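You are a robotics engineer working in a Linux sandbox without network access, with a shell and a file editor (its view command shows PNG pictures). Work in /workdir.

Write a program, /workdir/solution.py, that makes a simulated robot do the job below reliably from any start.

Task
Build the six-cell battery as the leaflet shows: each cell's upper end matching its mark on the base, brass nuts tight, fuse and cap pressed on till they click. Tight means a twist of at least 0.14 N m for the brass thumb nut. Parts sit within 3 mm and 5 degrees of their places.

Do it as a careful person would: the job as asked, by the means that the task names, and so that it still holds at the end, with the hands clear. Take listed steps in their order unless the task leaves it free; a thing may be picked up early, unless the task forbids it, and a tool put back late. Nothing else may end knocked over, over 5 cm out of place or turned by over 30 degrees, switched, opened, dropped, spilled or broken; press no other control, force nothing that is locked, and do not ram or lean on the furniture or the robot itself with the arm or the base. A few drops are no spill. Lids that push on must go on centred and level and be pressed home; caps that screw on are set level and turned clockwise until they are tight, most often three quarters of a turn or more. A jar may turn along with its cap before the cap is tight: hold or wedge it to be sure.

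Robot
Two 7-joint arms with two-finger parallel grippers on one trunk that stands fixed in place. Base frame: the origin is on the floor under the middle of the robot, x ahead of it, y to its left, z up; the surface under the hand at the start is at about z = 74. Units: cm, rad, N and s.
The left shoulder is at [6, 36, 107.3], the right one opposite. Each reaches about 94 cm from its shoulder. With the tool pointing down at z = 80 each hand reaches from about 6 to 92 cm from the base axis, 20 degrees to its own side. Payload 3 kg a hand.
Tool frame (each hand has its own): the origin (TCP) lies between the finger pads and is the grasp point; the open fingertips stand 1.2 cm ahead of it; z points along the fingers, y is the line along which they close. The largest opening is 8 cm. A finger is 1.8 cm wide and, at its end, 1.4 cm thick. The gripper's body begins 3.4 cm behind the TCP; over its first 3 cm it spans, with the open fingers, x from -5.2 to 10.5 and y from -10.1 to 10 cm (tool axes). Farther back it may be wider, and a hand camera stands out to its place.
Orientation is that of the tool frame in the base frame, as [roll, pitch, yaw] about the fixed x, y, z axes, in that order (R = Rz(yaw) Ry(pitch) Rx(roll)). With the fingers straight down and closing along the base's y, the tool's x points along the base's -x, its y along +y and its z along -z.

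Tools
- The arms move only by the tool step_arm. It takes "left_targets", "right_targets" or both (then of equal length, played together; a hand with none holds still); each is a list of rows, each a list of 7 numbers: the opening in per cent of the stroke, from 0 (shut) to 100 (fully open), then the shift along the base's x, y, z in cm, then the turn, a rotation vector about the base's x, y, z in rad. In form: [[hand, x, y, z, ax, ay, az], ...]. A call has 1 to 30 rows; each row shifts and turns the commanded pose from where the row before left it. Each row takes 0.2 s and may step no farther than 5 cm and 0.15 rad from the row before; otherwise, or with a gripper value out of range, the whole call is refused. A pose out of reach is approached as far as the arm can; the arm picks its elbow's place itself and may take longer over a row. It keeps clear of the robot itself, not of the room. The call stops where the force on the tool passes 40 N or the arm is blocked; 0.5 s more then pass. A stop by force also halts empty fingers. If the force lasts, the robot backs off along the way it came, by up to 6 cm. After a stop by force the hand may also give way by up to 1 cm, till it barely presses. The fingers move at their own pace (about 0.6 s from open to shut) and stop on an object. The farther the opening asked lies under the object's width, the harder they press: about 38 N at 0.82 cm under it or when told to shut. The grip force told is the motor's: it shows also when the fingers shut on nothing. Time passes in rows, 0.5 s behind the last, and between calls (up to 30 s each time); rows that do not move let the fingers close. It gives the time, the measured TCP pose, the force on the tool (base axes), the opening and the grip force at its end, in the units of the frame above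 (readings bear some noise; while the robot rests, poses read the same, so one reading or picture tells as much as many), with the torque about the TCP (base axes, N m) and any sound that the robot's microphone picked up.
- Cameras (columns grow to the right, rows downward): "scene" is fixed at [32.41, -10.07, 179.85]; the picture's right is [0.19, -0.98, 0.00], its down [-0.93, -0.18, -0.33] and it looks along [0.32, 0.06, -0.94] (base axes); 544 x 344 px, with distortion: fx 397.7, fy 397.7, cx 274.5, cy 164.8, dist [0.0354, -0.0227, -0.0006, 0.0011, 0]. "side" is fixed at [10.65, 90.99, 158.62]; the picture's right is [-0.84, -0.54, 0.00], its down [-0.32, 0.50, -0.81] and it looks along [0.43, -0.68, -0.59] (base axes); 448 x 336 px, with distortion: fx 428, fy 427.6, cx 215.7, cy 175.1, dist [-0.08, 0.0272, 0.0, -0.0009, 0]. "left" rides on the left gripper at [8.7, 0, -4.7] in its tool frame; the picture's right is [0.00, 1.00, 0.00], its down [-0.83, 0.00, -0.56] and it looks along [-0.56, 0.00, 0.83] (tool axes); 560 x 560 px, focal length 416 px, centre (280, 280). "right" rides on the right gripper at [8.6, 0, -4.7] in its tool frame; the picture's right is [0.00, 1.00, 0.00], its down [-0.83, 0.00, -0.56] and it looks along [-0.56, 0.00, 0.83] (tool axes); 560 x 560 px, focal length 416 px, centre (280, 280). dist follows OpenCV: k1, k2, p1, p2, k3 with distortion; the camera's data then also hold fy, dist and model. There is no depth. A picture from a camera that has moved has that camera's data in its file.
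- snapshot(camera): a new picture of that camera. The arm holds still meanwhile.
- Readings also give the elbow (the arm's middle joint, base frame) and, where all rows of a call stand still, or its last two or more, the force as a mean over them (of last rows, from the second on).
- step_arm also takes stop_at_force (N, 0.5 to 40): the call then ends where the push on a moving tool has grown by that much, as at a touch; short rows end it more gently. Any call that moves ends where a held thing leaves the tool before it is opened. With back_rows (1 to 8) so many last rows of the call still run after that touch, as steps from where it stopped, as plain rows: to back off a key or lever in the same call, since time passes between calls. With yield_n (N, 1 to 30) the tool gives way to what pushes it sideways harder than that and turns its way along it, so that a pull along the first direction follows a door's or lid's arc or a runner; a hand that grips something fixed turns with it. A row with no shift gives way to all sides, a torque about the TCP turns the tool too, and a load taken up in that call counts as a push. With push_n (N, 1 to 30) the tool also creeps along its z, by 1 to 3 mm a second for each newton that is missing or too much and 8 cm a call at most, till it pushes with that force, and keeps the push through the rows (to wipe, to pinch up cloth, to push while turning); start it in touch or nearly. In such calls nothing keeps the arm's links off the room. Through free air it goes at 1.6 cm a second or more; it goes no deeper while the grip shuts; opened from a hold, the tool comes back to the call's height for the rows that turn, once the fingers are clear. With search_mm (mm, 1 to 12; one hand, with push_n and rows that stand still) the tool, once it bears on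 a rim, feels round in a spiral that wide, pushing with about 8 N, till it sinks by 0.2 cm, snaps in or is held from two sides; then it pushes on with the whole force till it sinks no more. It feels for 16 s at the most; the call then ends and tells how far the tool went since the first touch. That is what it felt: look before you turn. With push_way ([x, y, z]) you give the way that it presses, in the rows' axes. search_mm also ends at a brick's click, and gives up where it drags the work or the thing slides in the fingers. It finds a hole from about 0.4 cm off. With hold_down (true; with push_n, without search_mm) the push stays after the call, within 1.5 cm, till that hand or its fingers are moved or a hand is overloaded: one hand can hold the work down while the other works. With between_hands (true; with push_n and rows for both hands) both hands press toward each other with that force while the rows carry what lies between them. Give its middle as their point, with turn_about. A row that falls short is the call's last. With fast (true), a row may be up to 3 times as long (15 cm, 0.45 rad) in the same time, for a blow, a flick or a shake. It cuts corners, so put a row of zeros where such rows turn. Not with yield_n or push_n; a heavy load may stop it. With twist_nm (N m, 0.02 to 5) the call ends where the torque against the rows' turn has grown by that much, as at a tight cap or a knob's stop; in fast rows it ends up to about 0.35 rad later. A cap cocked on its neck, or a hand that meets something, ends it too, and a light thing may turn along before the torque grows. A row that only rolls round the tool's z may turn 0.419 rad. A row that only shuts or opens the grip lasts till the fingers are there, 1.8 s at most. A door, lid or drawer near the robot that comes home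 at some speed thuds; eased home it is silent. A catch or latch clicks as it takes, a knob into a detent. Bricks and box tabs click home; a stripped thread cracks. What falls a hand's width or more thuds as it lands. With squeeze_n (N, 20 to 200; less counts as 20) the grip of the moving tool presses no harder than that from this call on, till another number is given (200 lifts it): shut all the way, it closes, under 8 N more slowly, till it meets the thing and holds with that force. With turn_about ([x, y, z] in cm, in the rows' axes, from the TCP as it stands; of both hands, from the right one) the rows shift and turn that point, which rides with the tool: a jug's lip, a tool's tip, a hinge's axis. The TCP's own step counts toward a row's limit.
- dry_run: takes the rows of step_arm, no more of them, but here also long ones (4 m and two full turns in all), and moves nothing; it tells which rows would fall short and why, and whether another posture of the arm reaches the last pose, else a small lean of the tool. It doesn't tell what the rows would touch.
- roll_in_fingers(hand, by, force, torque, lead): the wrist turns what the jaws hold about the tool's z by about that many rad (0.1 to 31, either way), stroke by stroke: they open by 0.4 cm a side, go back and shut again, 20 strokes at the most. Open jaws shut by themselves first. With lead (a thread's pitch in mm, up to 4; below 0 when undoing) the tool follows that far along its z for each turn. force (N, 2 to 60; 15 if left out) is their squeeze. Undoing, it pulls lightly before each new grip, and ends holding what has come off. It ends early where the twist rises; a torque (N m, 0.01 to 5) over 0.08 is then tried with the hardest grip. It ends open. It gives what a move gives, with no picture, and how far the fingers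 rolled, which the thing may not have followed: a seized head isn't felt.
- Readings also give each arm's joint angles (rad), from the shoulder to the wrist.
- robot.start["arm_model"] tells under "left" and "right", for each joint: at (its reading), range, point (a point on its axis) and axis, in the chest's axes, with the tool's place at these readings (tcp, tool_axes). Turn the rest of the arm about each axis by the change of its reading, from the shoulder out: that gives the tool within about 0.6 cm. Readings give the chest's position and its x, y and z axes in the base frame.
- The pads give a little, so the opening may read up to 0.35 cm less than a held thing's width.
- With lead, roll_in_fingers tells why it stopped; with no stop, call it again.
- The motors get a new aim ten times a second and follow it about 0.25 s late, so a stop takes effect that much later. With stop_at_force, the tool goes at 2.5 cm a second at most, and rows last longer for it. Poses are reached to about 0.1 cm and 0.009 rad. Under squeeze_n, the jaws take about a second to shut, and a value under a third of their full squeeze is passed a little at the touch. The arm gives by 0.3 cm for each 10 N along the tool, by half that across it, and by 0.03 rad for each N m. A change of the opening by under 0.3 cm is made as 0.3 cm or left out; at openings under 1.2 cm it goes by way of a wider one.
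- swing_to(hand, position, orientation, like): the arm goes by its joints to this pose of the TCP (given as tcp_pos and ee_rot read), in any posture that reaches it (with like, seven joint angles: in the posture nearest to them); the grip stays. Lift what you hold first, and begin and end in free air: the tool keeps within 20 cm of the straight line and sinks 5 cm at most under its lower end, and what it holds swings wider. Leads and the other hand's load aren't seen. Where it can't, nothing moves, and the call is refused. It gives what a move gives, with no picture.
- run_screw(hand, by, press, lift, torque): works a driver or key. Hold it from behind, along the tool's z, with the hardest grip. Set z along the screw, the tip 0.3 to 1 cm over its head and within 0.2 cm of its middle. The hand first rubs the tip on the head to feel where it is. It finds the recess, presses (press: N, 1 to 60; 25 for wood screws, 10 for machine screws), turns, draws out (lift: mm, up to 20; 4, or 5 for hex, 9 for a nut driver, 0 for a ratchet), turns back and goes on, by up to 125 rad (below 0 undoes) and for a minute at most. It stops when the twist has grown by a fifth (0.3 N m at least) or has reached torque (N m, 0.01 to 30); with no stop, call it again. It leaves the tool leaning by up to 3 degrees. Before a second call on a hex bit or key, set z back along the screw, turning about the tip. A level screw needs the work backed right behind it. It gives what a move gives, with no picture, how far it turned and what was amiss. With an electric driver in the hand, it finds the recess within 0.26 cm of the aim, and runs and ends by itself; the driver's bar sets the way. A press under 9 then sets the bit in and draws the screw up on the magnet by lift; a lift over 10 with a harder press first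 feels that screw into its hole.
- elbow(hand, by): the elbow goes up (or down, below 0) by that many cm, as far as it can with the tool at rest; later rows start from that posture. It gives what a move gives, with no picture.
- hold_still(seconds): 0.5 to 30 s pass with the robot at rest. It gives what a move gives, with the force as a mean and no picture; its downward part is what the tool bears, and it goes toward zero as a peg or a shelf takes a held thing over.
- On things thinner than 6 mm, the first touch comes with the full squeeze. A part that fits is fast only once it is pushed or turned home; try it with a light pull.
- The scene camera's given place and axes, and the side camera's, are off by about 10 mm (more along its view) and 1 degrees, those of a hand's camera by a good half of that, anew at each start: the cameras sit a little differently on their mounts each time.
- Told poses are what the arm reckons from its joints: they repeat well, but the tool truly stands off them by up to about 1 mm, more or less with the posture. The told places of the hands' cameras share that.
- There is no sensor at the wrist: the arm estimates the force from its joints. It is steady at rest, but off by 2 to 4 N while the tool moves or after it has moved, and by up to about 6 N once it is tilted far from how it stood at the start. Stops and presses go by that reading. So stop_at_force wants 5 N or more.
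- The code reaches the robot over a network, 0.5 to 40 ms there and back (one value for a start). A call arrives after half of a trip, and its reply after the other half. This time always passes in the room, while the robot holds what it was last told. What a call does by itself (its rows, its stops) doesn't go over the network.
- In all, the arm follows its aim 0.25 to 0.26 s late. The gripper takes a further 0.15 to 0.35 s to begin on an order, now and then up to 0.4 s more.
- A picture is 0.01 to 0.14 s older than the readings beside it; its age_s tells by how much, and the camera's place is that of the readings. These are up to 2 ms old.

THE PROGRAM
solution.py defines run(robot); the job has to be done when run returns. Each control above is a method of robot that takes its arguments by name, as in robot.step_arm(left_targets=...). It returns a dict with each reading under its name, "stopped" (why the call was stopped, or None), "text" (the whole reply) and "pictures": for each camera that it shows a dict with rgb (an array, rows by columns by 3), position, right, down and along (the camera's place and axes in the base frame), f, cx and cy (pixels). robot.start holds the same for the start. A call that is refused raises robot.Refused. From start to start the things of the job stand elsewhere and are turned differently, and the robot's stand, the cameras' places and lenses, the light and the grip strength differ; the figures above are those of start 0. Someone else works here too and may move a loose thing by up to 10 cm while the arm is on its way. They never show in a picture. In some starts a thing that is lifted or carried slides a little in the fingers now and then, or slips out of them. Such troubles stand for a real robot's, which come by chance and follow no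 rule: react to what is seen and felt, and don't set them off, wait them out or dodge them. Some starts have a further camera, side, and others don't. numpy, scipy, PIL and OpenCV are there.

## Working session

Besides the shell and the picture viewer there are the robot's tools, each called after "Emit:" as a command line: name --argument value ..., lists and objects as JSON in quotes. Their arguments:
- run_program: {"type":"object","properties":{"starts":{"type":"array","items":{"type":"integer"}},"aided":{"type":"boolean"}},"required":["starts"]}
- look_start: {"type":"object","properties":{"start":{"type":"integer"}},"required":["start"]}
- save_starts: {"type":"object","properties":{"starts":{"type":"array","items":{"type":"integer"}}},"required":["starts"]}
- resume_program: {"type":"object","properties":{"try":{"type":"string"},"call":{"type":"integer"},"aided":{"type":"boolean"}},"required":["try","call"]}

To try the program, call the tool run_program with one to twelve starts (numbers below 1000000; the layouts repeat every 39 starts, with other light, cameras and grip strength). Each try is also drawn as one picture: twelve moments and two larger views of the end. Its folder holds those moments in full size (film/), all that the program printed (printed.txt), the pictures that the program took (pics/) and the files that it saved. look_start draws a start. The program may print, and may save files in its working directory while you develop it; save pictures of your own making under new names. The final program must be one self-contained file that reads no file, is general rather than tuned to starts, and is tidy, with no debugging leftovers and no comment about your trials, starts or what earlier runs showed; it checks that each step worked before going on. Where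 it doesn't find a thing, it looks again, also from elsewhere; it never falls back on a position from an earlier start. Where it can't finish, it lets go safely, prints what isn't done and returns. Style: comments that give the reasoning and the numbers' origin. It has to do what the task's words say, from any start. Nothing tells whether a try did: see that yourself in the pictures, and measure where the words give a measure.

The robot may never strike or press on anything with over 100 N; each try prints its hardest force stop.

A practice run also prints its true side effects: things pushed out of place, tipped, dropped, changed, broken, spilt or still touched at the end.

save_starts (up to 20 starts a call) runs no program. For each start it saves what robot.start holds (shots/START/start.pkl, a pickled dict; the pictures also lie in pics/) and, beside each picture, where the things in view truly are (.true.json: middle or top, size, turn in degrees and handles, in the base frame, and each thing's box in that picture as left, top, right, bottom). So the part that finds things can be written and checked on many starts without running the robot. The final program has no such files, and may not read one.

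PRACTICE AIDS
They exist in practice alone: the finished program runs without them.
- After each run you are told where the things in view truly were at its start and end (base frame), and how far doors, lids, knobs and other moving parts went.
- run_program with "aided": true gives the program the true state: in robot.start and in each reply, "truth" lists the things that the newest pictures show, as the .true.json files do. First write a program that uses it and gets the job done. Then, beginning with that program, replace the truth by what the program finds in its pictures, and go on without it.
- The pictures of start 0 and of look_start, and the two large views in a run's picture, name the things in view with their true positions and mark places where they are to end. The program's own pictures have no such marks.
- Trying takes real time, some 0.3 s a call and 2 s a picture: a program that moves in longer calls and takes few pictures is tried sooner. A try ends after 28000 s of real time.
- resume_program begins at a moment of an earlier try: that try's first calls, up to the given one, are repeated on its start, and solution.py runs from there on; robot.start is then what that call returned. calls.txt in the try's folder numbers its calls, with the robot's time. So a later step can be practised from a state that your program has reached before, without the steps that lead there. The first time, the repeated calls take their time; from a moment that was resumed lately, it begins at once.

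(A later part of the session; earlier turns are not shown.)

```bash
cd /workdir && cat src/a_geometry.py src/f_arm.py src/h_job.py
```

```text
import copy
import itertools

import cv2
import numpy as np
from scipy.spatial import ConvexHull, cKDTree
from scipy.spatial.transform import Rotation

# ---------------------------------------------------------------------------
# Geometry. Lengths are in cm, angles in rad, poses are 4 x 4 matrices.
# ---------------------------------------------------------------------------

EX, EY, EZ = np.eye(3)
DEG = np.pi / 180


def unit(v):
    return v / np.maximum(np.linalg.norm(v, axis=-1, keepdims=True), 1e-12)


def wrap(angle):
    return (angle + np.pi) % (2 * np.pi) - np.pi


def turn(rotvec):
    return cv2.Rodrigues(np.asarray(rotvec, float))[0]


def rotvec_of(axes):
    return Rotation.from_matrix(axes).as_rotvec()


def pose(place=(0, 0, 0), axes=None):
    result = np.eye(4)
    result[:3, 3] = place
    if axes is not None:
        result[:3, :3] = axes
    return result


def level(place, yaw):
    return pose(place, turn(EZ * yaw))


def inverse(p):
    return pose(-p[:3, :3].T @ p[:3, 3], p[:3, :3].T)


def apply(p, points):
    return np.asarray(points, float) @ p[:3, :3].T + p[:3, 3]


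def shifted(p, shift):
    return pose(p[:3, 3] + shift, p[:3, :3])


def at_height(p, z):
    return shifted(p, EZ * (z - p[2, 3]))


def nudged(p, step):
    """The pose moved by step = (shift, rotation vector), in its own axes."""
    return p @ pose(step[:3], turn(step[3:]))


def difference(a, b):
    """The step that nudges pose a to pose b."""
    d = inverse(a) @ b
    return np.r_[d[:3, 3], rotvec_of(d[:3, :3])]


def yaw_of(p):
    return np.arctan2(p[1, 0], p[0, 0])


def tilt_of(p):
    return np.arccos(np.clip(p[2, 2], -1, 1))


def distance(a, b):
    return float(np.linalg.norm(np.asarray(a, float) - b))


# ---------------------------------------------------------------------------
# The arms
# ---------------------------------------------------------------------------

DOWN = np.diag([-1.0, 1.0, -1.0])
STROKE = 8.0


def tool_axes(yaw, lean=(0, 0, 0)):
    """Fingers down and turned by yaw, then leant by a level rotation vector."""
    return turn(lean) @ turn(EZ * yaw) @ DOWN


def lean_toward(bearing, angle):
    """The lean that points the fingers by an angle toward a bearing."""
    return angle * np.array([np.sin(bearing), -np.cos(bearing), 0])


def lean_of(tool):
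    return np.pi - tilt_of(tool)


def yaw_and_lean(axes):
    lean = unit(np.array([axes[1, 2], -axes[0, 2], 0])) * lean_of(axes)
    return yaw_of(turn(-lean) @ axes @ DOWN), lean


def block_points(xs, ys, zs, spacing=1.0):
    """Points all over a box, given its limits along each axis."""
    grid = np.stack(np.meshgrid(*[np.linspace(*span, int(np.ptp(span) / spacing) + 2) for span in (xs, ys, zs)]), -1)
    inner = np.zeros(grid.shape[:3], bool)
    inner[1:-1, 1:-1, 1:-1] = True
    return grid[~inner]


# The hand in its tool frame, measured in pictures: body, the box on its back, camera, strut, wrist.
HAND = np.vstack([
    block_points((-2.2, 2.2), (-10, 10), (-9.5, -3.4), 1.3),
    block_points((-5.2, -2.2), (-1.6, 1.6), (-7.4, -3.7)),
    block_points((7.5, 9.6), (-1.2, 1.2), (-5.9, -4.1)),
    block_points((8.6, 10.6), (-1.2, 1.2), (-7.4, -5.9)),
    np.linspace((2.2, 0, -8.6), (8.1, 0, -6.2), 8),
    [(4.4 * np.cos(a), 4.4 * np.sin(a), z) for a in np.arange(16) * np.pi / 8 for z in (-10.3, -13, -16, -20)]])
# One finger, from its pad outward: 1.8 wide, and 1.4 thick at its tip, 2.6 at its root.
TIP = 1.2
FINGER = np.vstack([block_points((-0.9, 0.9), (0, thick), (z, z), 0.35)
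                    for z, thick in ((TIP, 1.4), (0, 1.7), (-1.7, 2.2), (-3.4, 2.6))])
FINGER = np.unique(FINGER, axis=0)


def finger_points(opening):
    points = FINGER + (0, opening / 2, 0)
    return np.vstack([points, points * (1, -1, 1)])


def finger_solids(tool, width):
    """A box round each finger, a little generous, for what the fingers hide."""
    return [Prism(None, 2.3, 3.0, -3.5, 1.25, 0, (0, side * (width / 2 + 1.45))).solid(tool) for side in (1, -1)]


class Trouble(Exception):
    """Something is not as expected; the bench has to be looked over again."""


class Failure(Exception):
    """The job can't be finished."""


class Rig:
    """The robot and its newest readings."""

    def __init__(self, robot):
        self.robot, self.readings, self.heard = robot, dict(robot.start), ''

    def call(self, tool, **arguments):
        reply = getattr(self.robot, tool)(**arguments)
        self.readings.update(reply)
        self.heard += reply['text']
        log('   ', '+' + tool, {k: (len(v) if 'targets' in k else v) for k, v in arguments.items() if k not in ('position', 'like', 'orientation')}, brief(reply, arguments))  #DBG
        return reply


class Arm:
    def __init__(self, rig, side):
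        self.rig, self.side = rig, side
        self.sign = 1 if side == 'left' else -1
        self.shoulder = np.array([6, 36 * self.sign, 107.3])
        self.opening = STROKE
        self.camera = Camera()
        # The part in the hand, and its pose in the tool's frame.
        self.load, self.held = None, None
        self.home, self.other = pose((40, 50 * self.sign, 110), DOWN), None
        # The tool's readings stand a steady 0.5 mm or so off the camera's told places.
        # Every picture measures that, and all poses here are kept in the camera's terms.
        self.biases = [View(rig.readings['pictures'][side], self.camera).tool[:3, 3] - self.reading('tcp_pos')]
        self.aim = self.pose

    def reading(self, name):
        return np.array(self.rig.readings[f'{self.side}_{name}'])

    @property
    def pose(self):
        return pose(self.reading('tcp_pos') + np.mean(self.biases, axis=0),
                    Rotation.from_euler('xyz', self.reading('ee_rot')).as_matrix())

    @property
    def width(self):
        return float(self.reading('width'))

    def bearing(self, place):
        return np.arctan2(*(place - self.shoulder)[1::-1])

    def wrist_turn(self, target):
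        """How far the last joint stands from the middle of its range, near enough.

        That middle is 45 degrees inward of the line from the shoulder."""
        return wrap(yaw_and_lean(target[:3, :3])[0] - self.bearing(target[:3, 3]) + self.sign * 45 * DEG)

    def upright(self, place, wrist_turn):
        """The axes of fingers that point down at a place, with the last joint turned by so much."""
        return tool_axes(self.bearing(place) - self.sign * 45 * DEG + wrist_turn)

    def reach_left(self, target):
        """By how much the wrist's centre stays within the arm's stretch (71.9 by its model).

        That centre is 20.7 behind the TCP and 8.8 off the tool's axis, toward the shoulder."""
        along, outward = target[:3, 2], unit((target[:3, 3] - self.shoulder) * (1, 1, 0))
        wrist = target[:3, 3] - 20.7 * along - 8.8 * unit(outward - along * (outward @ along))
        return 71.9 - distance(wrist, self.shoulder)

    def might_reach(self, target):
        # The last joint turns 164 degrees each way; 10 are kept for the rough reckoning.
        return self.reach_left(target) > 0.8 and abs(self.wrist_turn(target)) < 154 * DEG

    @property
    def parked(self):
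        return distance(self.aim[:3, 3], self.home[:3, 3]) < 1

    def way_home(self):
        # 100 is over everything, even with a cell in the hand.
        return [] if self.parked else [at_height(self.aim, max(self.aim[2, 3], 100)), self.home]

    def reaches(self, *targets):
        """Whether the robot's own dry run gets through these poses, once the other arm is parked."""
        def long_rows(arm, ends):
            return [tool for leg in zip([arm.aim, *ends], ends) for tool in arm.path(*leg)[::-6][::-1]]

        first, then = long_rows(self.other, self.other.way_home()), long_rows(self, targets)
        rows = {self.side + '_targets': self.rows([self.aim] * len(first) + then)}
        if first:
            rows[self.other.side + '_targets'] = self.other.rows(first + first[-1:] * len(then))
        try:
            return 'every row is in reach' in self.rig.robot.dry_run(**rows)['text']
        except self.rig.robot.Refused:
            return False

    def path(self, start, end, pace=4.5):
        """Poses from start to end, a row apart; the wrist turns through its range's middle."""
        (yaw, lean), (_, last_lean) = yaw_and_lean(start[:3, :3]), yaw_and_lean(end[:3, :3])
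        swing = (self.wrist_turn(end) - self.wrist_turn(start)
                 + self.bearing(end[:3, 3]) - self.bearing(start[:3, 3]))
        shift = end[:3, 3] - start[:3, 3]
        count = int(max(np.linalg.norm(shift) / pace, (abs(swing) + distance(lean, last_lean)) / 0.14)) + 1
        return [pose(start[:3, 3] + s * shift, tool_axes(yaw + s * swing, lean + s * (last_lean - lean)))
                for s in np.arange(1, count + 1) / count]

    def rows(self, poses):
        return [[100 * self.opening / STROKE, *map(float, b[:3, 3] - a[:3, 3]),
                 *map(float, rotvec_of(b[:3, :3] @ a[:3, :3].T))] for a, b in zip([self.aim, *poses], poses)]

    def follow(self, poses, **options):
        """Play poses row by row. True if the arm got to the last one."""
        for k in range(0, len(poses), 30):
            rows = self.rows(poses[k:k + 30])
            reply = self.rig.call('step_arm', **{self.side + '_targets': rows}, **options)
            self.aim = poses[k:k + 30][-1]
            # After a stop, or short of a far pose, the robot's own aim is where it stands.
            miss = difference(self.aim, self.pose)
            if reply['stopped'] or np.linalg.norm(miss[:3]) > 0.6 or np.linalg.norm(miss[3:]) > 0.06:
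                self.aim = self.pose
            if self.load and self.width < 0.2:
                lost, self.load = self.load, None
                raise Trouble(f'the {lost.kind.name} slipped out of the fingers')
            if reply['stopped']:
                return False
        return not poses or self.aim is poses[-1]

    def move(self, *targets, pace=4.5, **options):
        poses = [self.aim]
        for target in targets:
            poses += self.path(poses[-1], target, pace)
        return self.follow(poses[1:], **options)

    def swing(self, target):
        """Go to a pose high in the air, and arrive with the elbow on top.

        Row by row the elbow wanders, and near the shoulder that winds the first joints to their ends."""
        like = [-self.sign * self.bearing(target[:3, 3]), 0, 0, 2.2, 0, 1.1, self.sign * self.wrist_turn(target) - 0.79]
        try:
            self.rig.call('swing_to', hand=self.side, position=target[:3, 3].tolist(), like=list(map(float, like)),
                          orientation=Rotation.from_matrix(target[:3, :3]).as_euler('xyz').tolist())
            self.aim = self.pose
        except self.rig.robot.Refused:
            log('SWING REFUSED')  #DBG
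            self.move(target)

    def park(self):
        if not self.parked:
            self.move(self.way_home()[0])
            self.swing(self.home)

    def straighten(self):
        """Bring the elbow back on top; the third joint tells how far it has wandered."""
        if abs(self.reading('joint angles')[2]) > 0.8:
            self.rig.call('elbow', hand=self.side, by=30)
        if abs(self.reading('joint angles')[2]) > 1.2:
            self.move(at_height(self.aim, max(self.aim[2, 3], 100)))
            self.swing(self.home)

    def settle(self, target, points, within=0.035):
        """Go to the target so that points of the tool's frame are right from side to side.

        The arm ignores steps under 1 mm and lands with a scatter that its readings show,
        so it goes 4 mm up and back, aiming off by most of its last miss."""
        def miss():
            return np.linalg.norm((apply(self.pose, points) - apply(target, points))[:, :2], axis=1).max()

        if miss() > 0.3:
            self.move(target, pace=2)
        for _ in range(6):
            if miss() < within:
                return
            aim = nudged(self.aim, -0.7 * difference(target, self.pose))
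            self.follow([shifted(aim, 0.4 * EZ) @ level((0, 0, 0), 0.012), aim])

    def grip(self, opening, **options):
        self.opening = float(np.clip(opening, 0, STROKE))
        self.follow([self.aim], **options)
        return self.width

    def look(self, past_load=True):
        picture = self.rig.robot.snapshot(camera=self.side)['pictures'][self.side]
        view = View(picture, self.camera, finger_solids(self.pose, self.width))
        self.biases.append(view.tool[:3, 3] - self.reading('tcp_pos'))
        if self.load and past_load:
            view.solids += Part(self.load.kind, view.tool @ self.held).solids()
        keep(self, picture)  #DBG
        return view
# ---------------------------------------------------------------------------
# Handling: looking, taking, setting down
# ---------------------------------------------------------------------------

# The left camera's places (x, y) and the tool's lean for looking the bench over; the right
# ones are mirrored. From 42 cm up, they show every place from several sides.
SURVEY = [(36, 32, 4), (36, 18, 4), (36, 4, 4), (46, 4, -18), (46, 18, -18), (46, 32, -18),
          (62, 32, -18), (62, 18, -18), (62, 4, -18)]
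# Each further survey looks from a little elsewhere: a shift, and a turn.
ELSEWHERE = [((0, 0, 0), 0), ((4, 6, -4), -20), ((-2, -5, -6), 15), ((6, 10, 2), 30)]


def camera_at(place, yaw, pitch):
    axes = tool_axes(yaw, lean_toward(yaw, pitch))
    return pose(place - axes @ CAMERA[:3, 3], axes)


def marks_agree(views, base):
    """Whether the marks on the base read as the leaflet has them: red for plus, black for minus."""
    area = block_points((-0.75, 0.75), (MARK_Y - 0.3, MARK_Y + 0.3), (1, 1), 0.15)
    for x, kind in zip(CELL_X, MARKS):
        points = apply(base, area + (x, 0, 0))
        colours = np.hstack([view.colours(view.project(points)[None])[:, view.sees(points)] for view in views])
        if not colours.size or (likeness(colours, 'red').sum() > likeness(colours, 'black').sum()) != (kind is PLUS):
            return False
    return True


class Handling:
    def __init__(self, robot):
        self.rig = Rig(robot)
        self.arms = [Arm(self.rig, side) for side in ('left', 'right')]
        self.arms[1].other, self.arms[0].other = self.arms
        self.bench = Bench(self.arms)
        self.surveys, self.done = 0, 0

    def go(self, arm, target):
        """Up, across and down to the target, or to the lowest place over it that is 1.5 cm clear."""
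        arm.other.park()
        relief = self.bench.relief(arm.load)
        heights = np.maximum(relief.wide, relief.clutter)
        points = np.vstack([HAND, finger_points(arm.opening)])
        if arm.load:
            points = np.vstack([points, apply(arm.held, arm.load.kind.surface[::10])])

        def lack(tool):
            return max(1.5 - headroom(heights, apply(tool, points)), 0)

        target = shifted(target, lack(target) * EZ)
        if distance(arm.aim[:2, 3], target[:2, 3]) > 15 and arm.load is not self.bench.battery:
            # On a long way, keep over a standing cell's height: one may have been moved.
            heights = np.maximum(heights, 7.6)
        for top in np.arange(min(arm.aim[2, 3], target[2, 3]), 112, 1.0):
            up, over = (at_height(end, max(end[2, 3], top)) for end in (arm.aim, target))
            if not any(lack(tool) > 0.05 for tool in [up, *arm.path(up, over, 1.5)]):
                break
        # A row's pause at each corner keeps the arm from cutting it.
        corners = [corner for corner, end in ((up, arm.aim), (over, target)) if corner[2, 3] > end[2, 3] + 0.01] * 2
        arm.move(*sorted(corners, key=lambda corner: corner is over), target)

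    def views_from(self, arm, tool, spread):
        """Two views, from spread cm to both sides of a tool pose, the nearer one first."""
        places = [tool @ pose((0, y, 0)) for y in (-spread, spread)]
        views = []
        for place in sorted(places, key=lambda place: distance(place[:3, 3], arm.aim[:3, 3])):
            # At the end of its reach the arm looks from a little nearer.
            inward = unit((arm.shoulder - place[:3, 3]) * (1, 1, 0))
            self.go(arm, shifted(place, inward * max(1.5 - arm.reach_left(place), 0)))
            views.append(arm.look())
        return views

    def calibrate(self, arm, views):
        """Learn a camera's white and its mount's error from views all round the base."""
        camera = arm.camera
        camera.white = table_colour([view.rgb for view in views])

        def fitted(guess, views):
            camera.mount = np.eye(4)
            where, share = fit(BASE.shape, views, guess, [1, 1, 0.3, 0.003, 0.003, 0.1],
                               (1.5, 1, 0.5, 0.25, 0.1, 0.05), with_mount=True)
            return where, share * painted_share(BASE, views, where)

        camera.mount = np.eye(4)
        guesses = [guess for guess, _ in proposals(BASE, views, 1)]
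        if not guesses:
            raise Trouble('the base was not found')
        middle = guesses[0][:3, 3] + 3 * EZ
        # Turning the wrist shows the mount's error across the tool, leaning it the error along it.
        stands = [(0, 26), (-24, 30), (14, 34), (-12, 24), (-30, 26), (0, 36), (-34, 34)]
        close = []
        for k, wrist in enumerate((-145, -100, -50, 0, 50, 100, 145)[::arm.sign]):
            for pitch, span in stands[k % 3:] + stands[:k % 3]:
                tool = camera_at(middle, arm.bearing(middle) + (wrist - 45 * arm.sign) * DEG, pitch * DEG)
                tool = shifted(tool, -span * (tool @ CAMERA)[:3, 2])
                hand = apply(tool, np.vstack([HAND, TIP * EZ]))
                # The room isn't mapped yet, so the hand stays high and well short of the leaflets.
                if arm.might_reach(tool) and hand[:, 2].min() > 89 and np.all(hand[:, 0] < 58 + hand[:, 2] / 4):
                    arm.move(tool)
                    close.append(arm.look())
                    break
        views = close + best_views(BASE, views, guesses[0])
        guess = max((guesses[0], guesses[0] @ level((0, 0, 0), np.pi)), key=lambda guess: fitted(guess, views)[1])
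        where, score = fitted(guess, views)
        worst = min(painted_share(BASE, [view], where) for view in close)
        log('CAL', arm.side, len(close), round(score, 2), round(worst, 2), difference(np.eye(4), camera.mount), marks_agree(views, where))  #DBG
        if score < BASE.floor or worst < 0.4 or not marks_agree(views, where):
            raise Trouble('the base did not look the same from all sides')
        camera.calibrated = True

    def survey(self, placed=()):
        """Look the whole bench over. placed are parts that may be on the battery, as steps."""
        shift, yaw = ELSEWHERE[self.surveys % len(ELSEWHERE)]
        self.surveys += 1
        views, bench = [], self.bench
        for arm in self.arms[::-1]:
            arm.park()
        for arm in self.arms:
            own = []
            if not arm.load and arm.opening < STROKE:
                arm.grip(STROKE)
            for x, y, pitch in SURVEY:
                arm.swing(camera_at(np.add((x, y, 116), shift) * (1, arm.sign, 1), arm.sign * yaw * DEG, pitch * DEG))
                own.append(arm.look())
            if not arm.camera.calibrated:
                self.calibrate(arm, own)
            arm.park()
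            views += own
        log('SURVEYED')  #DBG
        known = search(BUILT[self.done], views, 1, [])
        if not known:
            raise Trouble('the base was not found')
        bench.battery = known[0]
        known += [Part(step.kind, step.place(known[0].pose, step.seat)) for step in placed]
        bench.loose = []
        for kind in KIT:
            count = sum(step.kind is kind for step in STEPS[self.done:])
            count -= sum(bool(arm.load) and arm.load.kind is kind for arm in self.arms)
            bench.loose += search(kind, views, count, known + bench.loose) if count else []
        bench.room = Room(views, known + bench.loose)
        report(self)  #DBG

    def inspect(self, arm, grasp):
        """Measure a part from close by."""
        part = grasp.part
        arm.opening = max(grasp.opening, 6)
        views = self.views_from(arm, grasp.tool @ pose((0, 0, -9)), 4)
        where, score = match(part.kind, views, part.pose, 0.6, self.bench.hiding(part))
        log('INSPECT', part.kind.name, round(score, 2), where[:3, 3], round(tilt_of(where) / DEG), difference(part.pose, where))  #DBG
        if score < part.kind.floor:
            raise Trouble(f'the {part.kind.name} is no longer where it was')
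        part.pose, part.inspected = where, True

    def take(self, arm, grasp):
        part = grasp.part
        before = grasp.tool @ pose((0, 0, -3))
        arm.opening = grasp.opening
        self.go(arm, before)
        if not arm.move(before, stop_at_force=8):
            self.bench.blocked.append(apply(grasp.tool, (0, 2, TIP)))
            raise Trouble(f'the hand did not get to the {part.kind.name}')
        # One more look, from so near that little can change before the fingers shut.
        view, hidden_by = arm.look(), self.bench.hiding(part)
        where, share = fit(part.kind.shape, [view], part.pose, [0.2, 0.2, 0.003, 0.001, 0.001, 0.01],
                           (0.2, 0.1, 0.05), hidden_by, level(part.middle, 0))
        score = share * painted_share(part.kind, [view], where, hidden_by)
        if view.sees(part.points, hidden_by).mean() < 0.3:
            where, score = part.pose, 1.0
        log('TAKE', arm.side, part.kind.name, round(score, 2), 'cost', round(grasp.cost, 1), 'lean', round(lean_of(grasp.tool) / DEG), grasp.square, difference(part.pose, where))  #DBG
        if score < 0.5 * part.kind.floor:
            raise Trouble(f'the {part.kind.name} is no longer where it was')
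        tool = shifted(grasp.tool, apply(where, part.kind.middle) - part.middle)
        if not arm.move(tool, pace=1, stop_at_force=7):
            if distance(arm.pose[:3, 3], tool[:3, 3]) > 0.35:
                self.bench.blocked += list(apply(tool, [(0, y, TIP) for y in (-2, 2)]))
                arm.move(before)
                raise Trouble(f'the fingers met something beside the {part.kind.name}')
            arm.move(arm.aim @ pose((0, 0, -0.1)))
        as_it_lay = inverse(arm.pose) @ where
        width = arm.grip(0, squeeze_n=200)
        log('GRIP', width, grasp.width)  #DBG
        # Held by two edges, a part reads wider; the pads give by up to 0.35.
        if not max(grasp.width - 0.5, 0.25) < width < grasp.width + 0.8:
            arm.grip(grasp.opening)
            arm.move(before)
            raise Trouble(f'the fingers did not get hold of the {part.kind.name}')
        # The jaws centre the part between them; along them it stays where it was.
        off = apply(as_it_lay, part.kind.middle) - apply(grasp.held, part.kind.middle)
        arm.load, arm.held = part, shifted(grasp.held, off * (1, 0, 1) * grasp.square)
        if part is not self.bench.battery:
            self.bench.loose.remove(part)
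            # Slowly, until a cell is out of its rack.
            arm.move(shifted(arm.aim, 3.5 * EZ), pace=1.2)
            self.measure_load(arm, as_it_lay)

    def measure_load(self, arm, *other_guesses):
        """See how the part sits in the fingers. Gives the view, with the part hiding what is behind it."""
        view, kind = arm.look(past_load=False), arm.load.kind
        pads = view.tool @ pose((0, 0, 0.6))

        def fitted(held, spread):
            where, share = fit(kind.shape, [view], view.tool @ held, spread, (0.3, 0.15, 0.07, 0.04), frame=pads)
            return inverse(view.tool) @ where, share * painted_share(kind, [view], where)

        # Between flat pads a part can slide along them and swing about the line of closing.
        slid = [pose((x, 0, 0.6 + z), turn(swing * EY)) @ pose((0, 0, -0.6)) @ arm.held
                for swing in (0, 0.12, -0.12, 0.3, -0.3, 0.6, -0.6) for x, z in ((0, 0), (0, 0.5), (0.5, 0), (-0.5, 0))]
        held, score = arm.held, 0.0
        for k, guess in enumerate([slid[0], *other_guesses, *slid[1:]]):
            askew = 0.1 if 0 < k <= len(other_guesses) else 0.01
            held, score = max((held, score), fitted(guess, [0.3, 0.1, 0.3, askew, 0.1, askew]), key=lambda fit: fit[1])
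            if score > 1.5 * kind.floor:
                break
        change = inverse(arm.held @ pose(kind.middle)) @ held @ pose(kind.middle)
        log('HELD', kind.name, round(score, 2), k, difference(np.eye(4), change))  #DBG
        if score < 0.6 * kind.floor:
            raise Trouble(f'the {kind.name} could not be made out in the fingers')
        if kind in (NUT, CAP, FUSE) and np.linalg.norm(change[:3, 3]) < 0.25 and tilt_of(change) < 5 * DEG:
            # One view tells a small part's distance and lean poorly; if it hasn't slid, they are known better.
            held = fitted(arm.held, [0.2, 0.05, 0.002, 0.001, 0.001, 0.001 if kind is NUT else 0.02])[0]
        arm.held = held
        view.solids += Part(kind, view.tool @ held).solids()
        return view

    def let_go(self, arm):
        if arm.load:
            arm.load = None
            arm.grip(arm.width + 1.3)
        arm.move(shifted(arm.aim, 3 * EZ), pace=1.5)

    def set_down(self, arm, tool):
        part = arm.load
        self.go(arm, tool)
        if part is not self.bench.battery:
            # It may have slid on the way; then the tool is put where that leaves the part as planned.
            before = arm.held
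            self.measure_load(arm)
            low = [apply(tool @ held, part.kind.corners)[:, 2].min() for held in (before, arm.held)]
            tool = shifted(tool, max(low[0] - low[1], 0) * EZ)
        arm.move(shifted(tool, 0.05 * EZ), pace=0.5, stop_at_force=6)
        middle = apply(arm.pose @ arm.held, part.kind.middle)
        part.pose = level((*middle[:2], TABLE), yaw_of(arm.pose @ arm.held)) @ pose(-part.kind.middle * (1, 1, 0))
        part.inspected = False
        log('DOWN', part.kind.name, part.pose[:3, 3], round(yaw_of(part.pose) / DEG))  #DBG
        if part is not self.bench.battery:
            self.bench.loose.append(part)
        self.let_go(arm)
```

```bash
cd /workdir && cat src/g_plan.py src/z_run.py src/_dbg.py build.py
```

```text
# ---------------------------------------------------------------------------
# Planning: how to take a part, and how to hold the tool where it goes
# ---------------------------------------------------------------------------

# Ways to hold each kind: the point between the pads, the tool's yaw, the width there, the
# least height of the fingertips over the part's underside, and a cost.
def strip_holds(width, thickness):
    # Held 4 cm toward the camera, a strip has its near post under the camera's strut,
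    # where the hand is highest, so it can be guided far down the posts.
    return [((x * np.cos(yaw), 0, thickness / 2), yaw + np.pi, width, thickness / 2 - 0.2, 0.1 * abs(x - 4))
            for x in (4, 3, 5.5, 7, 1.5, 0, -2, -4, -6.5) for yaw in (0, np.pi)]


ALL_ROUND = np.arange(24) * 15 * DEG
HOLDS = {
    BASE: [((x, 0, 8.5), yaw, 0.5, 7.8, 0) for x in (-POST_X, POST_X) for yaw in (np.pi / 2, -np.pi / 2)],
    LINK: strip_holds(2.8, 0.6), BLACK: strip_holds(2.8, 1.2), GREY: strip_holds(2.8, 1.2),
    COVER: strip_holds(3.2, 1.0),
    # The board is too thin for its edges; it is held by its fuse block, or else by its socket.
    BOARD: [((x, 0, 1.0), yaw, width, 0.5, cost + 0.3 * (x * np.cos(yaw) > 0))
            for x, width, cost in ((FUSE_X, 1.4, 0), (SOCKET_X, 0.84, 1.5)) for yaw in (0, np.pi)],
    # Held this high, a cell stands in its hole before the hand comes down to the posts.
    **{kind: [((0, 0, 6.1), yaw, 2.1, 5.2, 0) for yaw in ALL_ROUND] for kind in CELLS},
    NUT: [((0, 0, 0.75), yaw, 1.95, 0.18, 0) for yaw in ALL_ROUND],
    CAP: [((0, 0, 1.0), k * np.pi / 2, (1.35, 2.15)[k % 2], 0.5, (0.3, 0)[k % 2]) for k in range(4)],
    FUSE: [*[((0, -0.35, 0.45), yaw, 2.85, 0.08, 0) for yaw in (np.pi / 2, -np.pi / 2)],
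           *[((0, -0.4, 0.45), yaw, 3.2, 0.1, 0.5) for yaw in (0, np.pi)]],
}
# Leans about the line of closing. Over the table the camera comes down at 25 degrees one way,
# the box on the hand's back at 45 the other way.
PITCHES = np.array([0, 8, -8, 15, -15, 23, -23, 31, -31, -39]) * DEG
# Turns (about the tool's x and z) off a square grip; the jaws bring the part round as they shut.
SKEWS = np.array([(0, 0), (9, 0), (-9, 0), (17, 0), (-17, 0), (26, 0), (-26, 0), (0, 22), (0, -22),
                  (12, 22), (12, -22), (-12, 22), (-12, -22)]) * DEG


class Grasp:
    """One way to take a part: the tool's pose, and the part's pose in the shut jaws."""

    def __init__(self, part, hold, pitch, skew):
        point, yaw, self.width, floor, cost = hold
        self.part, self.square = part, not skew.any()
        axes = tool_axes(yaw, lean_toward(yaw, pitch))
        # The lower corner of a fingertip, 0.9 from its middle, just keeps its height.
        ahead = TIP - (point[2] - floor - 0.9 * abs(np.sin(pitch))) / np.cos(pitch)
        centred = pose(point, axes)
        self.held = inverse(centred @ pose((0, 0, -ahead)))
        self.opening = self.width + 1.2 + 1.5 * abs(skew[1])
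        tool = part.pose @ centred @ pose(axes=turn((skew[0], 0, skew[1]))) @ pose((0, 0, -ahead))
        # A finger that dips beside the part has to stay over what the part rests on.
        rests_on = max(apply(part.pose, part.kind.corners)[:, 2].min(), TABLE - 0.1) + 0.05
        lowest = apply(tool, finger_points(self.opening))[:, 2].min()
        self.shallow = max(rests_on - lowest, 0) / max(-tool[2, 2], 0.3)
        self.tool = tool @ pose((0, 0, -self.shallow))
        self.held = pose((0, 0, self.shallow)) @ self.held
        self.bite = point[2] * 2 - floor - self.shallow
        self.cost = cost + 2 * lean_of(tool) + 4 * np.abs(skew).sum() + 2 * self.shallow


def grasps(part, skewed):
    """Square grasps, or skewed ones, that leave the pads at least 3 mm of the part."""
    skews = SKEWS[1:None if part.kind in (CAP, FUSE) else 7] if skewed else SKEWS[:1]
    if part.kind in (BASE, *CELLS) and skewed:
        return []
    found = [Grasp(part, hold, pitch, skew) for hold in HOLDS[part.kind] for skew in skews
             for pitch in PITCHES[:1 if part.kind.name == 'base' else None]]
    return [grasp for grasp in found if grasp.bite > 0.3]


def crowding(relief, tool, opening):
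    """A cost for how near the hand comes to things; None if it would touch a known one."""
    hand, fingers = apply(tool, HAND), apply(tool, finger_points(opening))
    room = headroom(relief.wide, hand)
    if room < 0.3 or headroom(relief.narrow, fingers) < -0.15:
        return None
    return (0.5 * max(1.2 - room, 0) + 0.3 * (headroom(relief.wide, fingers) < -0.15)
            + 1.5 * np.clip(0.5 - headroom(relief.clutter, hand), 0, 2.5)
            + 1.5 * np.clip(-0.2 - headroom(relief.clutter, fingers), 0, 1.5))


def strain(arm, tool):
    """A cost for how near a pose is to the ends of the arm's reach and of its wrist's turn."""
    return 0.1 * max(4 - arm.reach_left(tool), 0) + 0.15 * (arm.wrist_turn(tool) / np.pi * 2) ** 2


class Step:
    """A part's place on the battery; heights are its underside's, over the base's underside.

    It meets the battery at mouth, is on its way in once it is bite lower, and ends at seat.
    force is what that may take."""

    def __init__(self, kind, x, mouth, bite, seat, force):
        self.kind, self.x, self.mouth, self.bite, self.seat, self.force = kind, x, mouth, bite, seat, force
        self.upright = FUSE_UP if kind is FUSE else np.eye(4)
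        shape = [Prism('purple', 2.85, 0.84, 0, 1.95, 0.05)] if kind is FUSE else kind.shape
        self.shape = [prism.moved(x, seat) for prism in shape]

    def place(self, battery, z, spin=0.0):
        """The part's pose at a height. It stays level: a fitted lean is mostly the fit's error."""
        return level(apply(battery, (self.x, 0, z)), yaw_of(battery) + spin) @ self.upright

    def feet(self, where):
        """The points of the part's underside that have to be right: its holes, or its middle."""
        return apply(where @ inverse(self.upright), np.outer((-1, 1), EX) * (POST_X if self.kind.long else 0.3))

    def spins(self, arm, battery, held):
        """The turns about the upright at which the part may go on."""
        if self.kind in (BOARD, COVER):
            return [0.0]
        tool = self.place(battery, self.mouth) @ inverse(held)
        if self.kind is NUT:
            # As far anticlockwise as the wrist goes, ready for the first stroke.
            return [150 * DEG - arm.wrist_turn(tool)]
        # The fingers that hold a cell have to stand across the row.
        spin = yaw_of(battery) + np.pi / 2 - np.arctan2(tool[1, 1], tool[0, 1]) if self.kind in CELLS else 0.0
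        return [spin, spin + np.pi]


# The leaflet's order. The base's marks read + - + - + - along x, and the board's socket and
# the cover's small window go to the + end. Seats follow from the parts' thicknesses.
MARKS = (PLUS, MINUS) * 3
STEPS = [Step(LINK, 0, POST_TOP, 0.6, 1.0, 7), Step(BLACK, 0, POST_TOP, 0.6, 1.6, 7),
         *[Step(kind, x, 2.8, 0.6, 1.6, 12) for kind, x in zip(MARKS, CELL_X)],
         Step(GREY, 0, POST_TOP, 0.6, 7.6, 8), Step(BOARD, 0, POST_TOP, 0.6, 8.8, 7),
         Step(COVER, 0, POST_TOP, 0.6, 9.0, 7),
         *[Step(NUT, x, POST_TOP, 0.15, 10.0, 12) for x in (POST_X, -POST_X)],
         Step(FUSE, FUSE_X, 11.7, 0.6, 10.5, 14), Step(CAP, SOCKET_X, 10.8, 0.3, 10.1, 28)]
# The battery after so many steps.
BUILT = [Kind('base', BASE.shape + [prism for step in STEPS[:count] for prism in step.shape], 1, floor=0.15)
         for count in range(1, len(STEPS) + 1)]
BUILT.insert(0, BASE)


def puts(arm, held, step, battery, relief):
    """(cost, spin, height of release) for all clear ways to put a held part on, cheapest first."""
    found = []
    for spin in step.spins(arm, battery, held):
        tool = step.place(battery, step.seat, spin) @ inverse(held)
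        # A nut is turned by the wrist, so it needs upright fingers; a fuse lay flat, so it can't have them.
        if abs(tool[2, 1]) > 0.12 or lean_of(tool) > {NUT: 4, FUSE: 72}.get(step.kind, 25) * DEG:
            continue
        # The two lowest strips may be let go early: the posts guide them the rest of the way.
        early = max(0.3 - headroom(relief.wide, apply(tool, HAND)), 0)
        ends = [tool, step.place(battery, step.mouth + 2, spin) @ inverse(held)]
        if early <= (5 if step.kind in (LINK, BLACK) else 0) and all(map(arm.might_reach, ends)):
            lean = 0 if step.kind is FUSE else lean_of(tool)
            found.append((0.4 * early + lean + strain(arm, tool), spin, step.seat + early))
    return sorted(found)


def resting_tool(kind, held, opening):
    """The tool's pose that sets a held part on the table at the origin, as upright as the hand allows."""
    yaw, lean = yaw_and_lean(inverse(held)[:3, :3])
    for share in np.linspace(1, 0, 41):
        tool = pose(axes=tool_axes(yaw, share * lean))
        low = apply(tool, np.vstack([apply(held, kind.corners), finger_points(opening)]))[:, 2].min()
        tool = shifted(tool, -np.r_[apply(tool @ held, kind.middle)[:2], low])
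        if apply(tool, HAND)[:, 2].min() > 0.4:
            break
    return tool


class Bench:
    """What is known to lie where, and the choices that follow from it."""

    # Setting a part down and taking it again is worth about this much in the costs above.
    DETOUR = 2.0

    def __init__(self, arms):
        self.arms, self.room, self.battery, self.loose = arms, None, None, []
        # Tool poses at which the fingers met something on the way down.
        self.blocked = []

    def relief(self, without=None):
        return Relief(self.room, [part for part in (self.battery, *self.loose) if part is not without])

    def hiding(self, part):
        return hiding([other for other in (self.battery, *self.loose) if other is not part], part.middle)

    def picks(self, part, relief, skewed):
        """(cost, arm, grasp) for all clear ways to take a part, cheapest first."""
        found = []
        for grasp in grasps(part, skewed):
            able = [arm for arm in self.arms if arm.might_reach(grasp.tool)]
            # The last 3 cm go along the fingers, so that stretch is checked at both ends.
            if able and crowding(relief, grasp.tool @ pose((0, 0, -3)), grasp.opening) is not None:
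                cost = crowding(relief, grasp.tool, grasp.opening)
                if cost is not None:
                    tips = apply(grasp.tool, [(0, y, TIP) for y in (-2, 2)])
                    cost += 2 * sum(np.linalg.norm(tips - place, axis=1).min() < 1.2 for place in self.blocked)
                    sight = np.linspace(part.middle + EZ, apply(grasp.tool, CAMERA[:3, 3] - 5 * EZ), 20)
                    cost += 1.5 * (headroom(relief.narrow, sight) < 0)
                    found += [(grasp.cost + cost + strain(arm, grasp.tool), arm, grasp) for arm in able]
        return sorted(found, key=lambda pick: pick[0])

    def any_pick(self, part, relief):
        """The cheapest way to take a part that the robot's dry run allows, or None."""
        found = self.picks(part, relief, False)
        if not found or found[0][0] > 1.5:
            found = sorted(found + self.picks(part, relief, True), key=lambda pick: pick[0])
        return next((pick for pick in found[:12] if pick[1].reaches(pick[2].tool)), None)

    def direct_pick(self, part, step, without, tries=8):
        """The same, among the ways that let the part go straight on to its place."""
        relief, ways = self.relief(without), []
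        for cost, arm, grasp in self.picks(part, relief, False):
            for more, spin, height in puts(arm, grasp.held, step, self.battery.pose, relief):
                goal = step.place(self.battery.pose, height, spin) @ inverse(grasp.held)
                ways.append((cost + more, arm, grasp, goal))
        return next((way[:3] for way in sorted(ways, key=lambda way: way[0])[:tries]
                     if way[1].reaches(way[2].tool, shifted(way[3], 5 * EZ), way[3])), None)

    def next_pick(self, step, parts):
        """The best way to take one of the parts, or else to take something that is in its way."""
        options = [self.direct_pick(part, step, part) for part in parts if step]
        options = [option for option in options if option]
        if min([option[0] for option in options], default=9) > self.DETOUR:
            others = filter(None, [self.any_pick(part, self.relief(part)) for part in parts])
            options += [(cost + self.DETOUR, arm, grasp) for cost, arm, grasp in others]
        if min([option[0] for option in options], default=9) > 2 * self.DETOUR:
            options += [option for part in parts for option in self.clearing_picks(part)]
        return min(options, key=lambda option: option[0], default=None)

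    def clearing_picks(self, part):
        """Ways to take a neighbour that keeps the hand from a part."""
        near = {other: Relief(self.room, [other]) for other in self.loose
                if other is not part and other.gap(part.middle) < 18}
        fixed = Relief(self.room, [self.battery] * (part is not self.battery))
        ways = []
        for cost, _, grasp in [*self.picks(part, fixed, False)[:60], *self.picks(part, fixed, True)[:60]]:
            blockers = [other for other, relief in near.items() if crowding(relief, grasp.tool, grasp.opening) is None]
            if blockers:
                ways.append((cost + 1.5 * self.DETOUR * len(blockers), blockers))
        tried = []
        for cost, blockers in sorted(ways, key=lambda way: way[0]):
            for other in blockers:
                if other not in tried:
                    tried.append(other)
                    pick = self.any_pick(other, self.relief(other))
                    if pick:
                        return [(cost + pick[0], *pick[1:])]
        return []

    def best_put(self, arm, step):
        """(spin, height of release) for the part in the hand, or None if it can't go on as it is held."""
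        for _, spin, height in puts(arm, arm.held, step, self.battery.pose, self.relief(arm.load)):
            goal = step.place(self.battery.pose, height, spin) @ inverse(arm.held)
            if arm.reaches(shifted(goal, 5 * EZ), goal):
                return spin, height
        return None

    def best_spot(self, arm, part, held, opening, first_cost, judge):
        """(cost, tool pose) for setting a part down on the bare table, or None.

        first_cost rates a spot quickly; judge, which is slow, rates the part lying there."""
        relief, resting = self.relief(part), resting_tool(part.kind, held, opening)
        taken = cv2.dilate(((relief.narrow > 0) | ~self.room.bare).astype(np.uint8), disc(1.5))
        footprint = (part.kind.surface - part.kind.middle)[::len(part.kind.surface) // 150]
        options = []
        for x, y in itertools.product(np.arange(40, 74, 2.0), np.arange(-30, 27, 2.0)):
            here = []
            for yaw in yaw_of(part.pose) + np.arange(12) * 30 * DEG:
                spot = level((x, y, TABLE), yaw)
                tool = spot @ resting
                if not taken[map_cells(apply(spot, footprint))].any() and arm.might_reach(tool):
                    cost = crowding(relief, tool, opening)
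                    if cost is not None:
                        lying = Part(part.kind, spot @ pose(-part.kind.middle * (1, 1, 0)))
                        here.append((cost + strain(arm, tool) + first_cost(lying), tool, lying))
            options += sorted(here, key=lambda option: option[0])[:None if part.kind.alike else 1]
        best = np.inf, None
        for cost, tool, lying in sorted(options, key=lambda option: option[0])[:60]:
            # Good enough is good enough: each judgement takes a few dry runs.
            if cost + 1.0 > best[0]:
                break
            cost += judge(lying)
            if cost < best[0] and arm.reaches(shifted(tool, 8 * EZ), tool):
                best = cost, tool
        return None if best[1] is None else best

    def staging_spot(self, arm, step):
        """Where to set the part in the hand down: ready for this step, or else out of the way."""
        part = arm.load
        others = [cKDTree(other.points[::20, :2]) for other in (self.battery, *self.loose) if other is not part]
        finished = Relief(self.room, [Part(BUILT[-1], self.battery.pose), *[p for p in self.loose if p is not part]])
        wanted = step and part.kind is step.kind

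        def first_cost(lying):
            # The hand is 20 cm wide, so parts within half of that hinder each other, tall ones most.
            gaps = np.array([tree.query(lying.middle[:2])[0] for tree in others])
            tall = part.kind in CELLS and not wanted
            return (0.02 * distance(lying.middle[:2], (56, 0)) + 0.15 * max(11 - gaps[0], 0)
                    + (0.2 if tall else 0.02) * np.maximum(12 - gaps, 0).sum())

        def judge(lying):
            pick = self.direct_pick(lying, step, part, 2) if wanted else self.any_pick(lying, finished)
            return pick[0] if pick else 20

        return self.best_spot(arm, part, arm.held, arm.width + 1.2, first_cost, judge)

    def awkwardness(self, base):
        """A quick cost for building where a base stands: too far, too near, or hemming parts in."""
        posts = apply(base.pose, [(x, 0, 0) for x in (-POST_X, POST_X)])
        far = max(distance(post[:2], arm.shoulder[:2]) for post in posts for arm in self.arms)
        ring = (posts[:, None] + 13 * np.array([EX, -EX, EY, -EY])).reshape(-1, 3)
        gaps = [np.linalg.norm(np.maximum(np.abs(apply(inverse(base.pose), part.middle)[:2]) - (9, 0), 0))
                for part in self.loose]
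        # Upright fingers reach 80 cm from a shoulder; 4 are kept in hand.
        return (0.6 * max(far - 76, 0) + 0.5 * max(38 - posts[:, 0].min(), 0)
                + 0.5 * max(self.room.leaflets[map_cells(ring)].max() - 6, 0)
                + 0.3 * np.maximum(8 - np.array(gaps), 0).sum())

    def dead_ends(self, base):
        """A slow cost for what could not be done at all with the base standing there."""
        relief, fuse = Relief(self.room, [Part(BUILT[-1], base.pose)]), STEPS[-2]
        held = Grasp(Part(FUSE, pose(TABLE * EZ)), HOLDS[FUSE][0], 23 * DEG, np.zeros(2)).held
        fuse_fits = any(arm.reaches(fuse.place(base.pose, height, spin) @ inverse(held)) for arm in self.arms
                        for _, spin, height in puts(arm, held, fuse, base.pose, relief))
        relief = Relief(self.room, [base])
        stuck = [part for part in self.loose if base.gap(part.middle) < 12
                 and not any(self.picks(part, relief, skewed) for skewed in (False, True))]
        return 10 * (len(stuck) + (not fuse_fits))

    def better_site(self):
        """(arm, grasp, tool pose) for moving the base to a handier place, or None if it may stay."""
        base = self.battery
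        staying = self.awkwardness(base) + self.dead_ends(base)
        if staying < 1.5 * self.DETOUR:
            return None

        def first_cost(other):
            move = difference(base.pose, other.pose)
            return self.awkwardness(other) + 0.06 * np.linalg.norm(move[:2]) + 0.5 * abs(move[5])

        options = []
        for cost, arm, grasp in self.picks(base, self.relief(base), False)[:3]:
            spot = arm.reaches(grasp.tool) and self.best_spot(
                arm, base, grasp.held, grasp.opening, first_cost, self.dead_ends)
            if spot and cost + spot[0] + 0.5 * self.DETOUR < staying:
                options.append((cost + spot[0], arm, grasp, spot[1]))
        return min(options, key=lambda option: option[0])[1:] if options else None

    def hemmed_in(self):
        """The loose parts that would be a good deal harder to take once the battery is built."""
        def cost(part, battery):
            return min([pick[0] for pick in self.picks(part, Relief(self.room, [battery]), False)], default=9)

        built = Part(BUILT[-1], self.battery.pose)
        return [part for part in self.loose if part.kind not in (LINK, BLACK) and self.battery.gap(part.middle) < 12
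                and cost(part, built) > cost(part, self.battery) + (0.3 if part.kind is NUT else 1.2)]
def run(robot):
    robot = robot if RESUME else Counting(robot)  #DBG
    job = restore(robot, *RESUME) if RESUME else None  #DBG
    job = job or Job(robot)
    try:
        job.build()
        print('The battery is built.')
    except (Failure, robot.Refused) as failure:
        left = [step.kind.name for step in STEPS[job.done:]] + ['tightening the nuts'] * (not job.tight)
        print(f'Stopped because {failure}. Not done: {", ".join(left)}.')
    job.withdraw()
    truth(job, 'all')  #DBG
import pickle as _pickle, time as _time, re as _re
np.set_printoptions(precision=3, suppress=True, linewidth=200)
_T0 = _time.time()
_KEPT = []
def log(*a):
    with open('log.txt', 'a') as f:
        print(f'{_time.time()-_T0:6.1f}', *a, file=f)
def brief(r, a=None):
    sides = [s for s in ('left', 'right') if a is None or s + '_targets' in a or a.get('hand') == s]
    t = r.get('text', '')
    extra = [l for l in t.split('\n') if not _re.match(r'(left|right)[_ ]|time_s|chest', l)]
    return f"t={r.get('time_s')} " + ' '.join(f"{s[0].upper()}{r.get(s+'_tcp_pos')} F{r.get(s+'_ft_force')} w{r.get(s+'_width')} J{np.round(r.get(s+'_joint angles'),1).tolist()}" for s in sides) + ' | ' + ' / '.join(extra)[:700]
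def keep(arm, picture):
    _KEPT.append(dict(side=arm.side, pic={k: v for k, v in picture.items() if k != 'rgb'}, tool=arm.pose, width=arm.width, mount=arm.camera.mount.copy(), white=arm.camera.white))
    _pickle.dump(_KEPT, open('kept.pkl', 'wb'))
    log('    picture', len(_KEPT) - 1, arm.side)
QUICK = False
def report(job):
    b = job.bench
    log('FOUND', ' '.join(f"{p.kind.name[:5]}{np.round(p.middle,1)}t{tilt_of(p.pose)/DEG:.0f}s{getattr(p,'score',0):.2f}" for p in (b.battery, *b.loose)))
    _pickle.dump(dict(parts=[(p.kind.name, p.pose) for p in (b.battery, *b.loose)], room=b.room.__dict__,
                      cameras={a.side: (a.camera.mount, a.camera.white) for a in job.arms}), open(f'bench{job.surveys}.pkl', 'wb'))
def truth(job, word):
    r = job.rig.robot.snapshot(camera='scene')
    if 'truth' in r:
        log('TRUTH', ' '.join(f"{t['name'].replace('battery ','').replace('lithium ','').replace('brass thumb ','')}{t['centre']}y{t.get('yaw',0):.0f}t{t.get('tilt')}" for t in r['truth'] if any(w in t['name'] for w in (('battery base', 'link', 'cell', 'contact', 'battery cover', 'brass', 'fuse', 'socket cap') if word == 'all' else (word.split()[-1], 'battery base')))))
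class Counting:
    def __init__(self, robot, first=0):
        self._robot, self.calls, self.Refused, self.start = robot, first, robot.Refused, robot.start
        globals()["_T0"] = _time.time()
    def __getattr__(self, name):
        def call(**k):
            self.calls += 1
            if _time.time() - _T0 > LIMIT and not getattr(Counting, 'over', 0):
                Counting.over = 1
                raise Failure('out of real time')
            r = getattr(self._robot, name)(**k)
            if name == 'dry_run' and 'every row' not in r['text']: log('    DRY', r['text'][:200].replace('\n', ' '))
            return r
        return call
LIMIT = 1500
def _pack(p):
    return p and (BUILT.index(p.kind) if p.kind in BUILT else p.kind.name, {k: v for k, v in p.__dict__.items() if k != 'kind'})
def _unpack(t):
    if not t: return None
    p = Part(BUILT[t[0]] if isinstance(t[0], int) else [k for k in KIT if k.name == t[0]][0], None)
    p.__dict__.update(t[1])
    return p
def checkpoint(job):
    b, n = job.bench, job.rig.robot.calls
    if b.room is None: return
    log('STATE', n, job.done)
    _pickle.dump(dict(job={k: v for k, v in job.__dict__.items() if k not in ('rig', 'arms', 'bench')}, heard=job.rig.heard[-2000:],
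        battery=_pack(b.battery), loose=[_pack(p) for p in b.loose], blocked=b.blocked, room=f'bench{job.surveys}.pkl',
        arms=[dict(opening=a.opening, camera=a.camera.__dict__, load=_pack(a.load), held=a.held, biases=a.biases, aim=a.aim) for a in job.arms]), open(f'state{n}.pkl', 'wb'))
def restore(robot, folder, n):
    s = _pickle.load(open(f'{folder}/state{n}.pkl', 'rb'))
    robot = Counting(robot, n)
    l, r = robot.snapshot(camera='left'), robot.snapshot(camera='right')
    robot.start = {**robot.hold_still(seconds=0.5), 'pictures': {**l['pictures'], **r['pictures']}}
    job = Job(robot); b = job.bench
    job.__dict__.update(s['job']); job.rig.heard = s['heard']
    b.battery, b.loose, b.blocked = _unpack(s['battery']), [_unpack(t) for t in s['loose']], s['blocked']
    b.room = Room.__new__(Room); b.room.__dict__ = _pickle.load(open(f"{folder}/{s['room']}", 'rb'))['room']
    for a, t in zip(job.arms, s['arms']):
        a.opening, a.load, a.held, a.biases = t["opening"], _unpack(t["load"]), t["held"], t["biases"] if len(t["biases"]) > 1 else a.biases
        a.aim = a.pose if t["aim"] is None or distance(t["aim"][:3, 3], a.pose[:3, 3]) > 0.3 else t["aim"]; a.camera.__dict__.update(t['camera'])
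        if a.load and a.load.kind in BUILT: a.load = b.battery
    report(job)
    return job
RESUME = None
import sys,glob
# python3 build.py [experiment.py] [--final]
final='--final' in sys.argv
args=[a for a in sys.argv[1:] if not a.startswith('--')]
parts=[open(f).read() for f in sorted(glob.glob('/workdir/src/[a-y]_*.py'))]
tail="".join(open(a).read() for a in args) if args else open('/workdir/src/z_run.py').read()
if not final: parts.insert(1,open('/workdir/src/_dbg.py').read())
s=''.join(p.rstrip('\n')+'\n\n\n' for p in parts)+tail
opt=dict(a[2:].split('=') for a in sys.argv[1:] if a.startswith('--') and '=' in a)
if 'resume' in opt:
    r,n=opt['resume'].split(':'); r=sorted(glob.glob(f'/workdir/runs/{r}*'))[0]; s=s.replace('RESUME = None',f'RESUME = ({r!r}, {n})'); print(r,n)
if '--quick' in sys.argv: s=s.replace('QUICK = False','QUICK = True')
if 'limit' in opt: s=s.replace('LIMIT = 1500','LIMIT = '+opt['limit'])
if final: s=''.join(l for l in s.splitlines(True) if not l.rstrip().endswith('#DBG'))
open('/workdir/solution.py','w').write(s)
compile(s,'solution.py','exec'); print(len(s.splitlines()),'lines')
```

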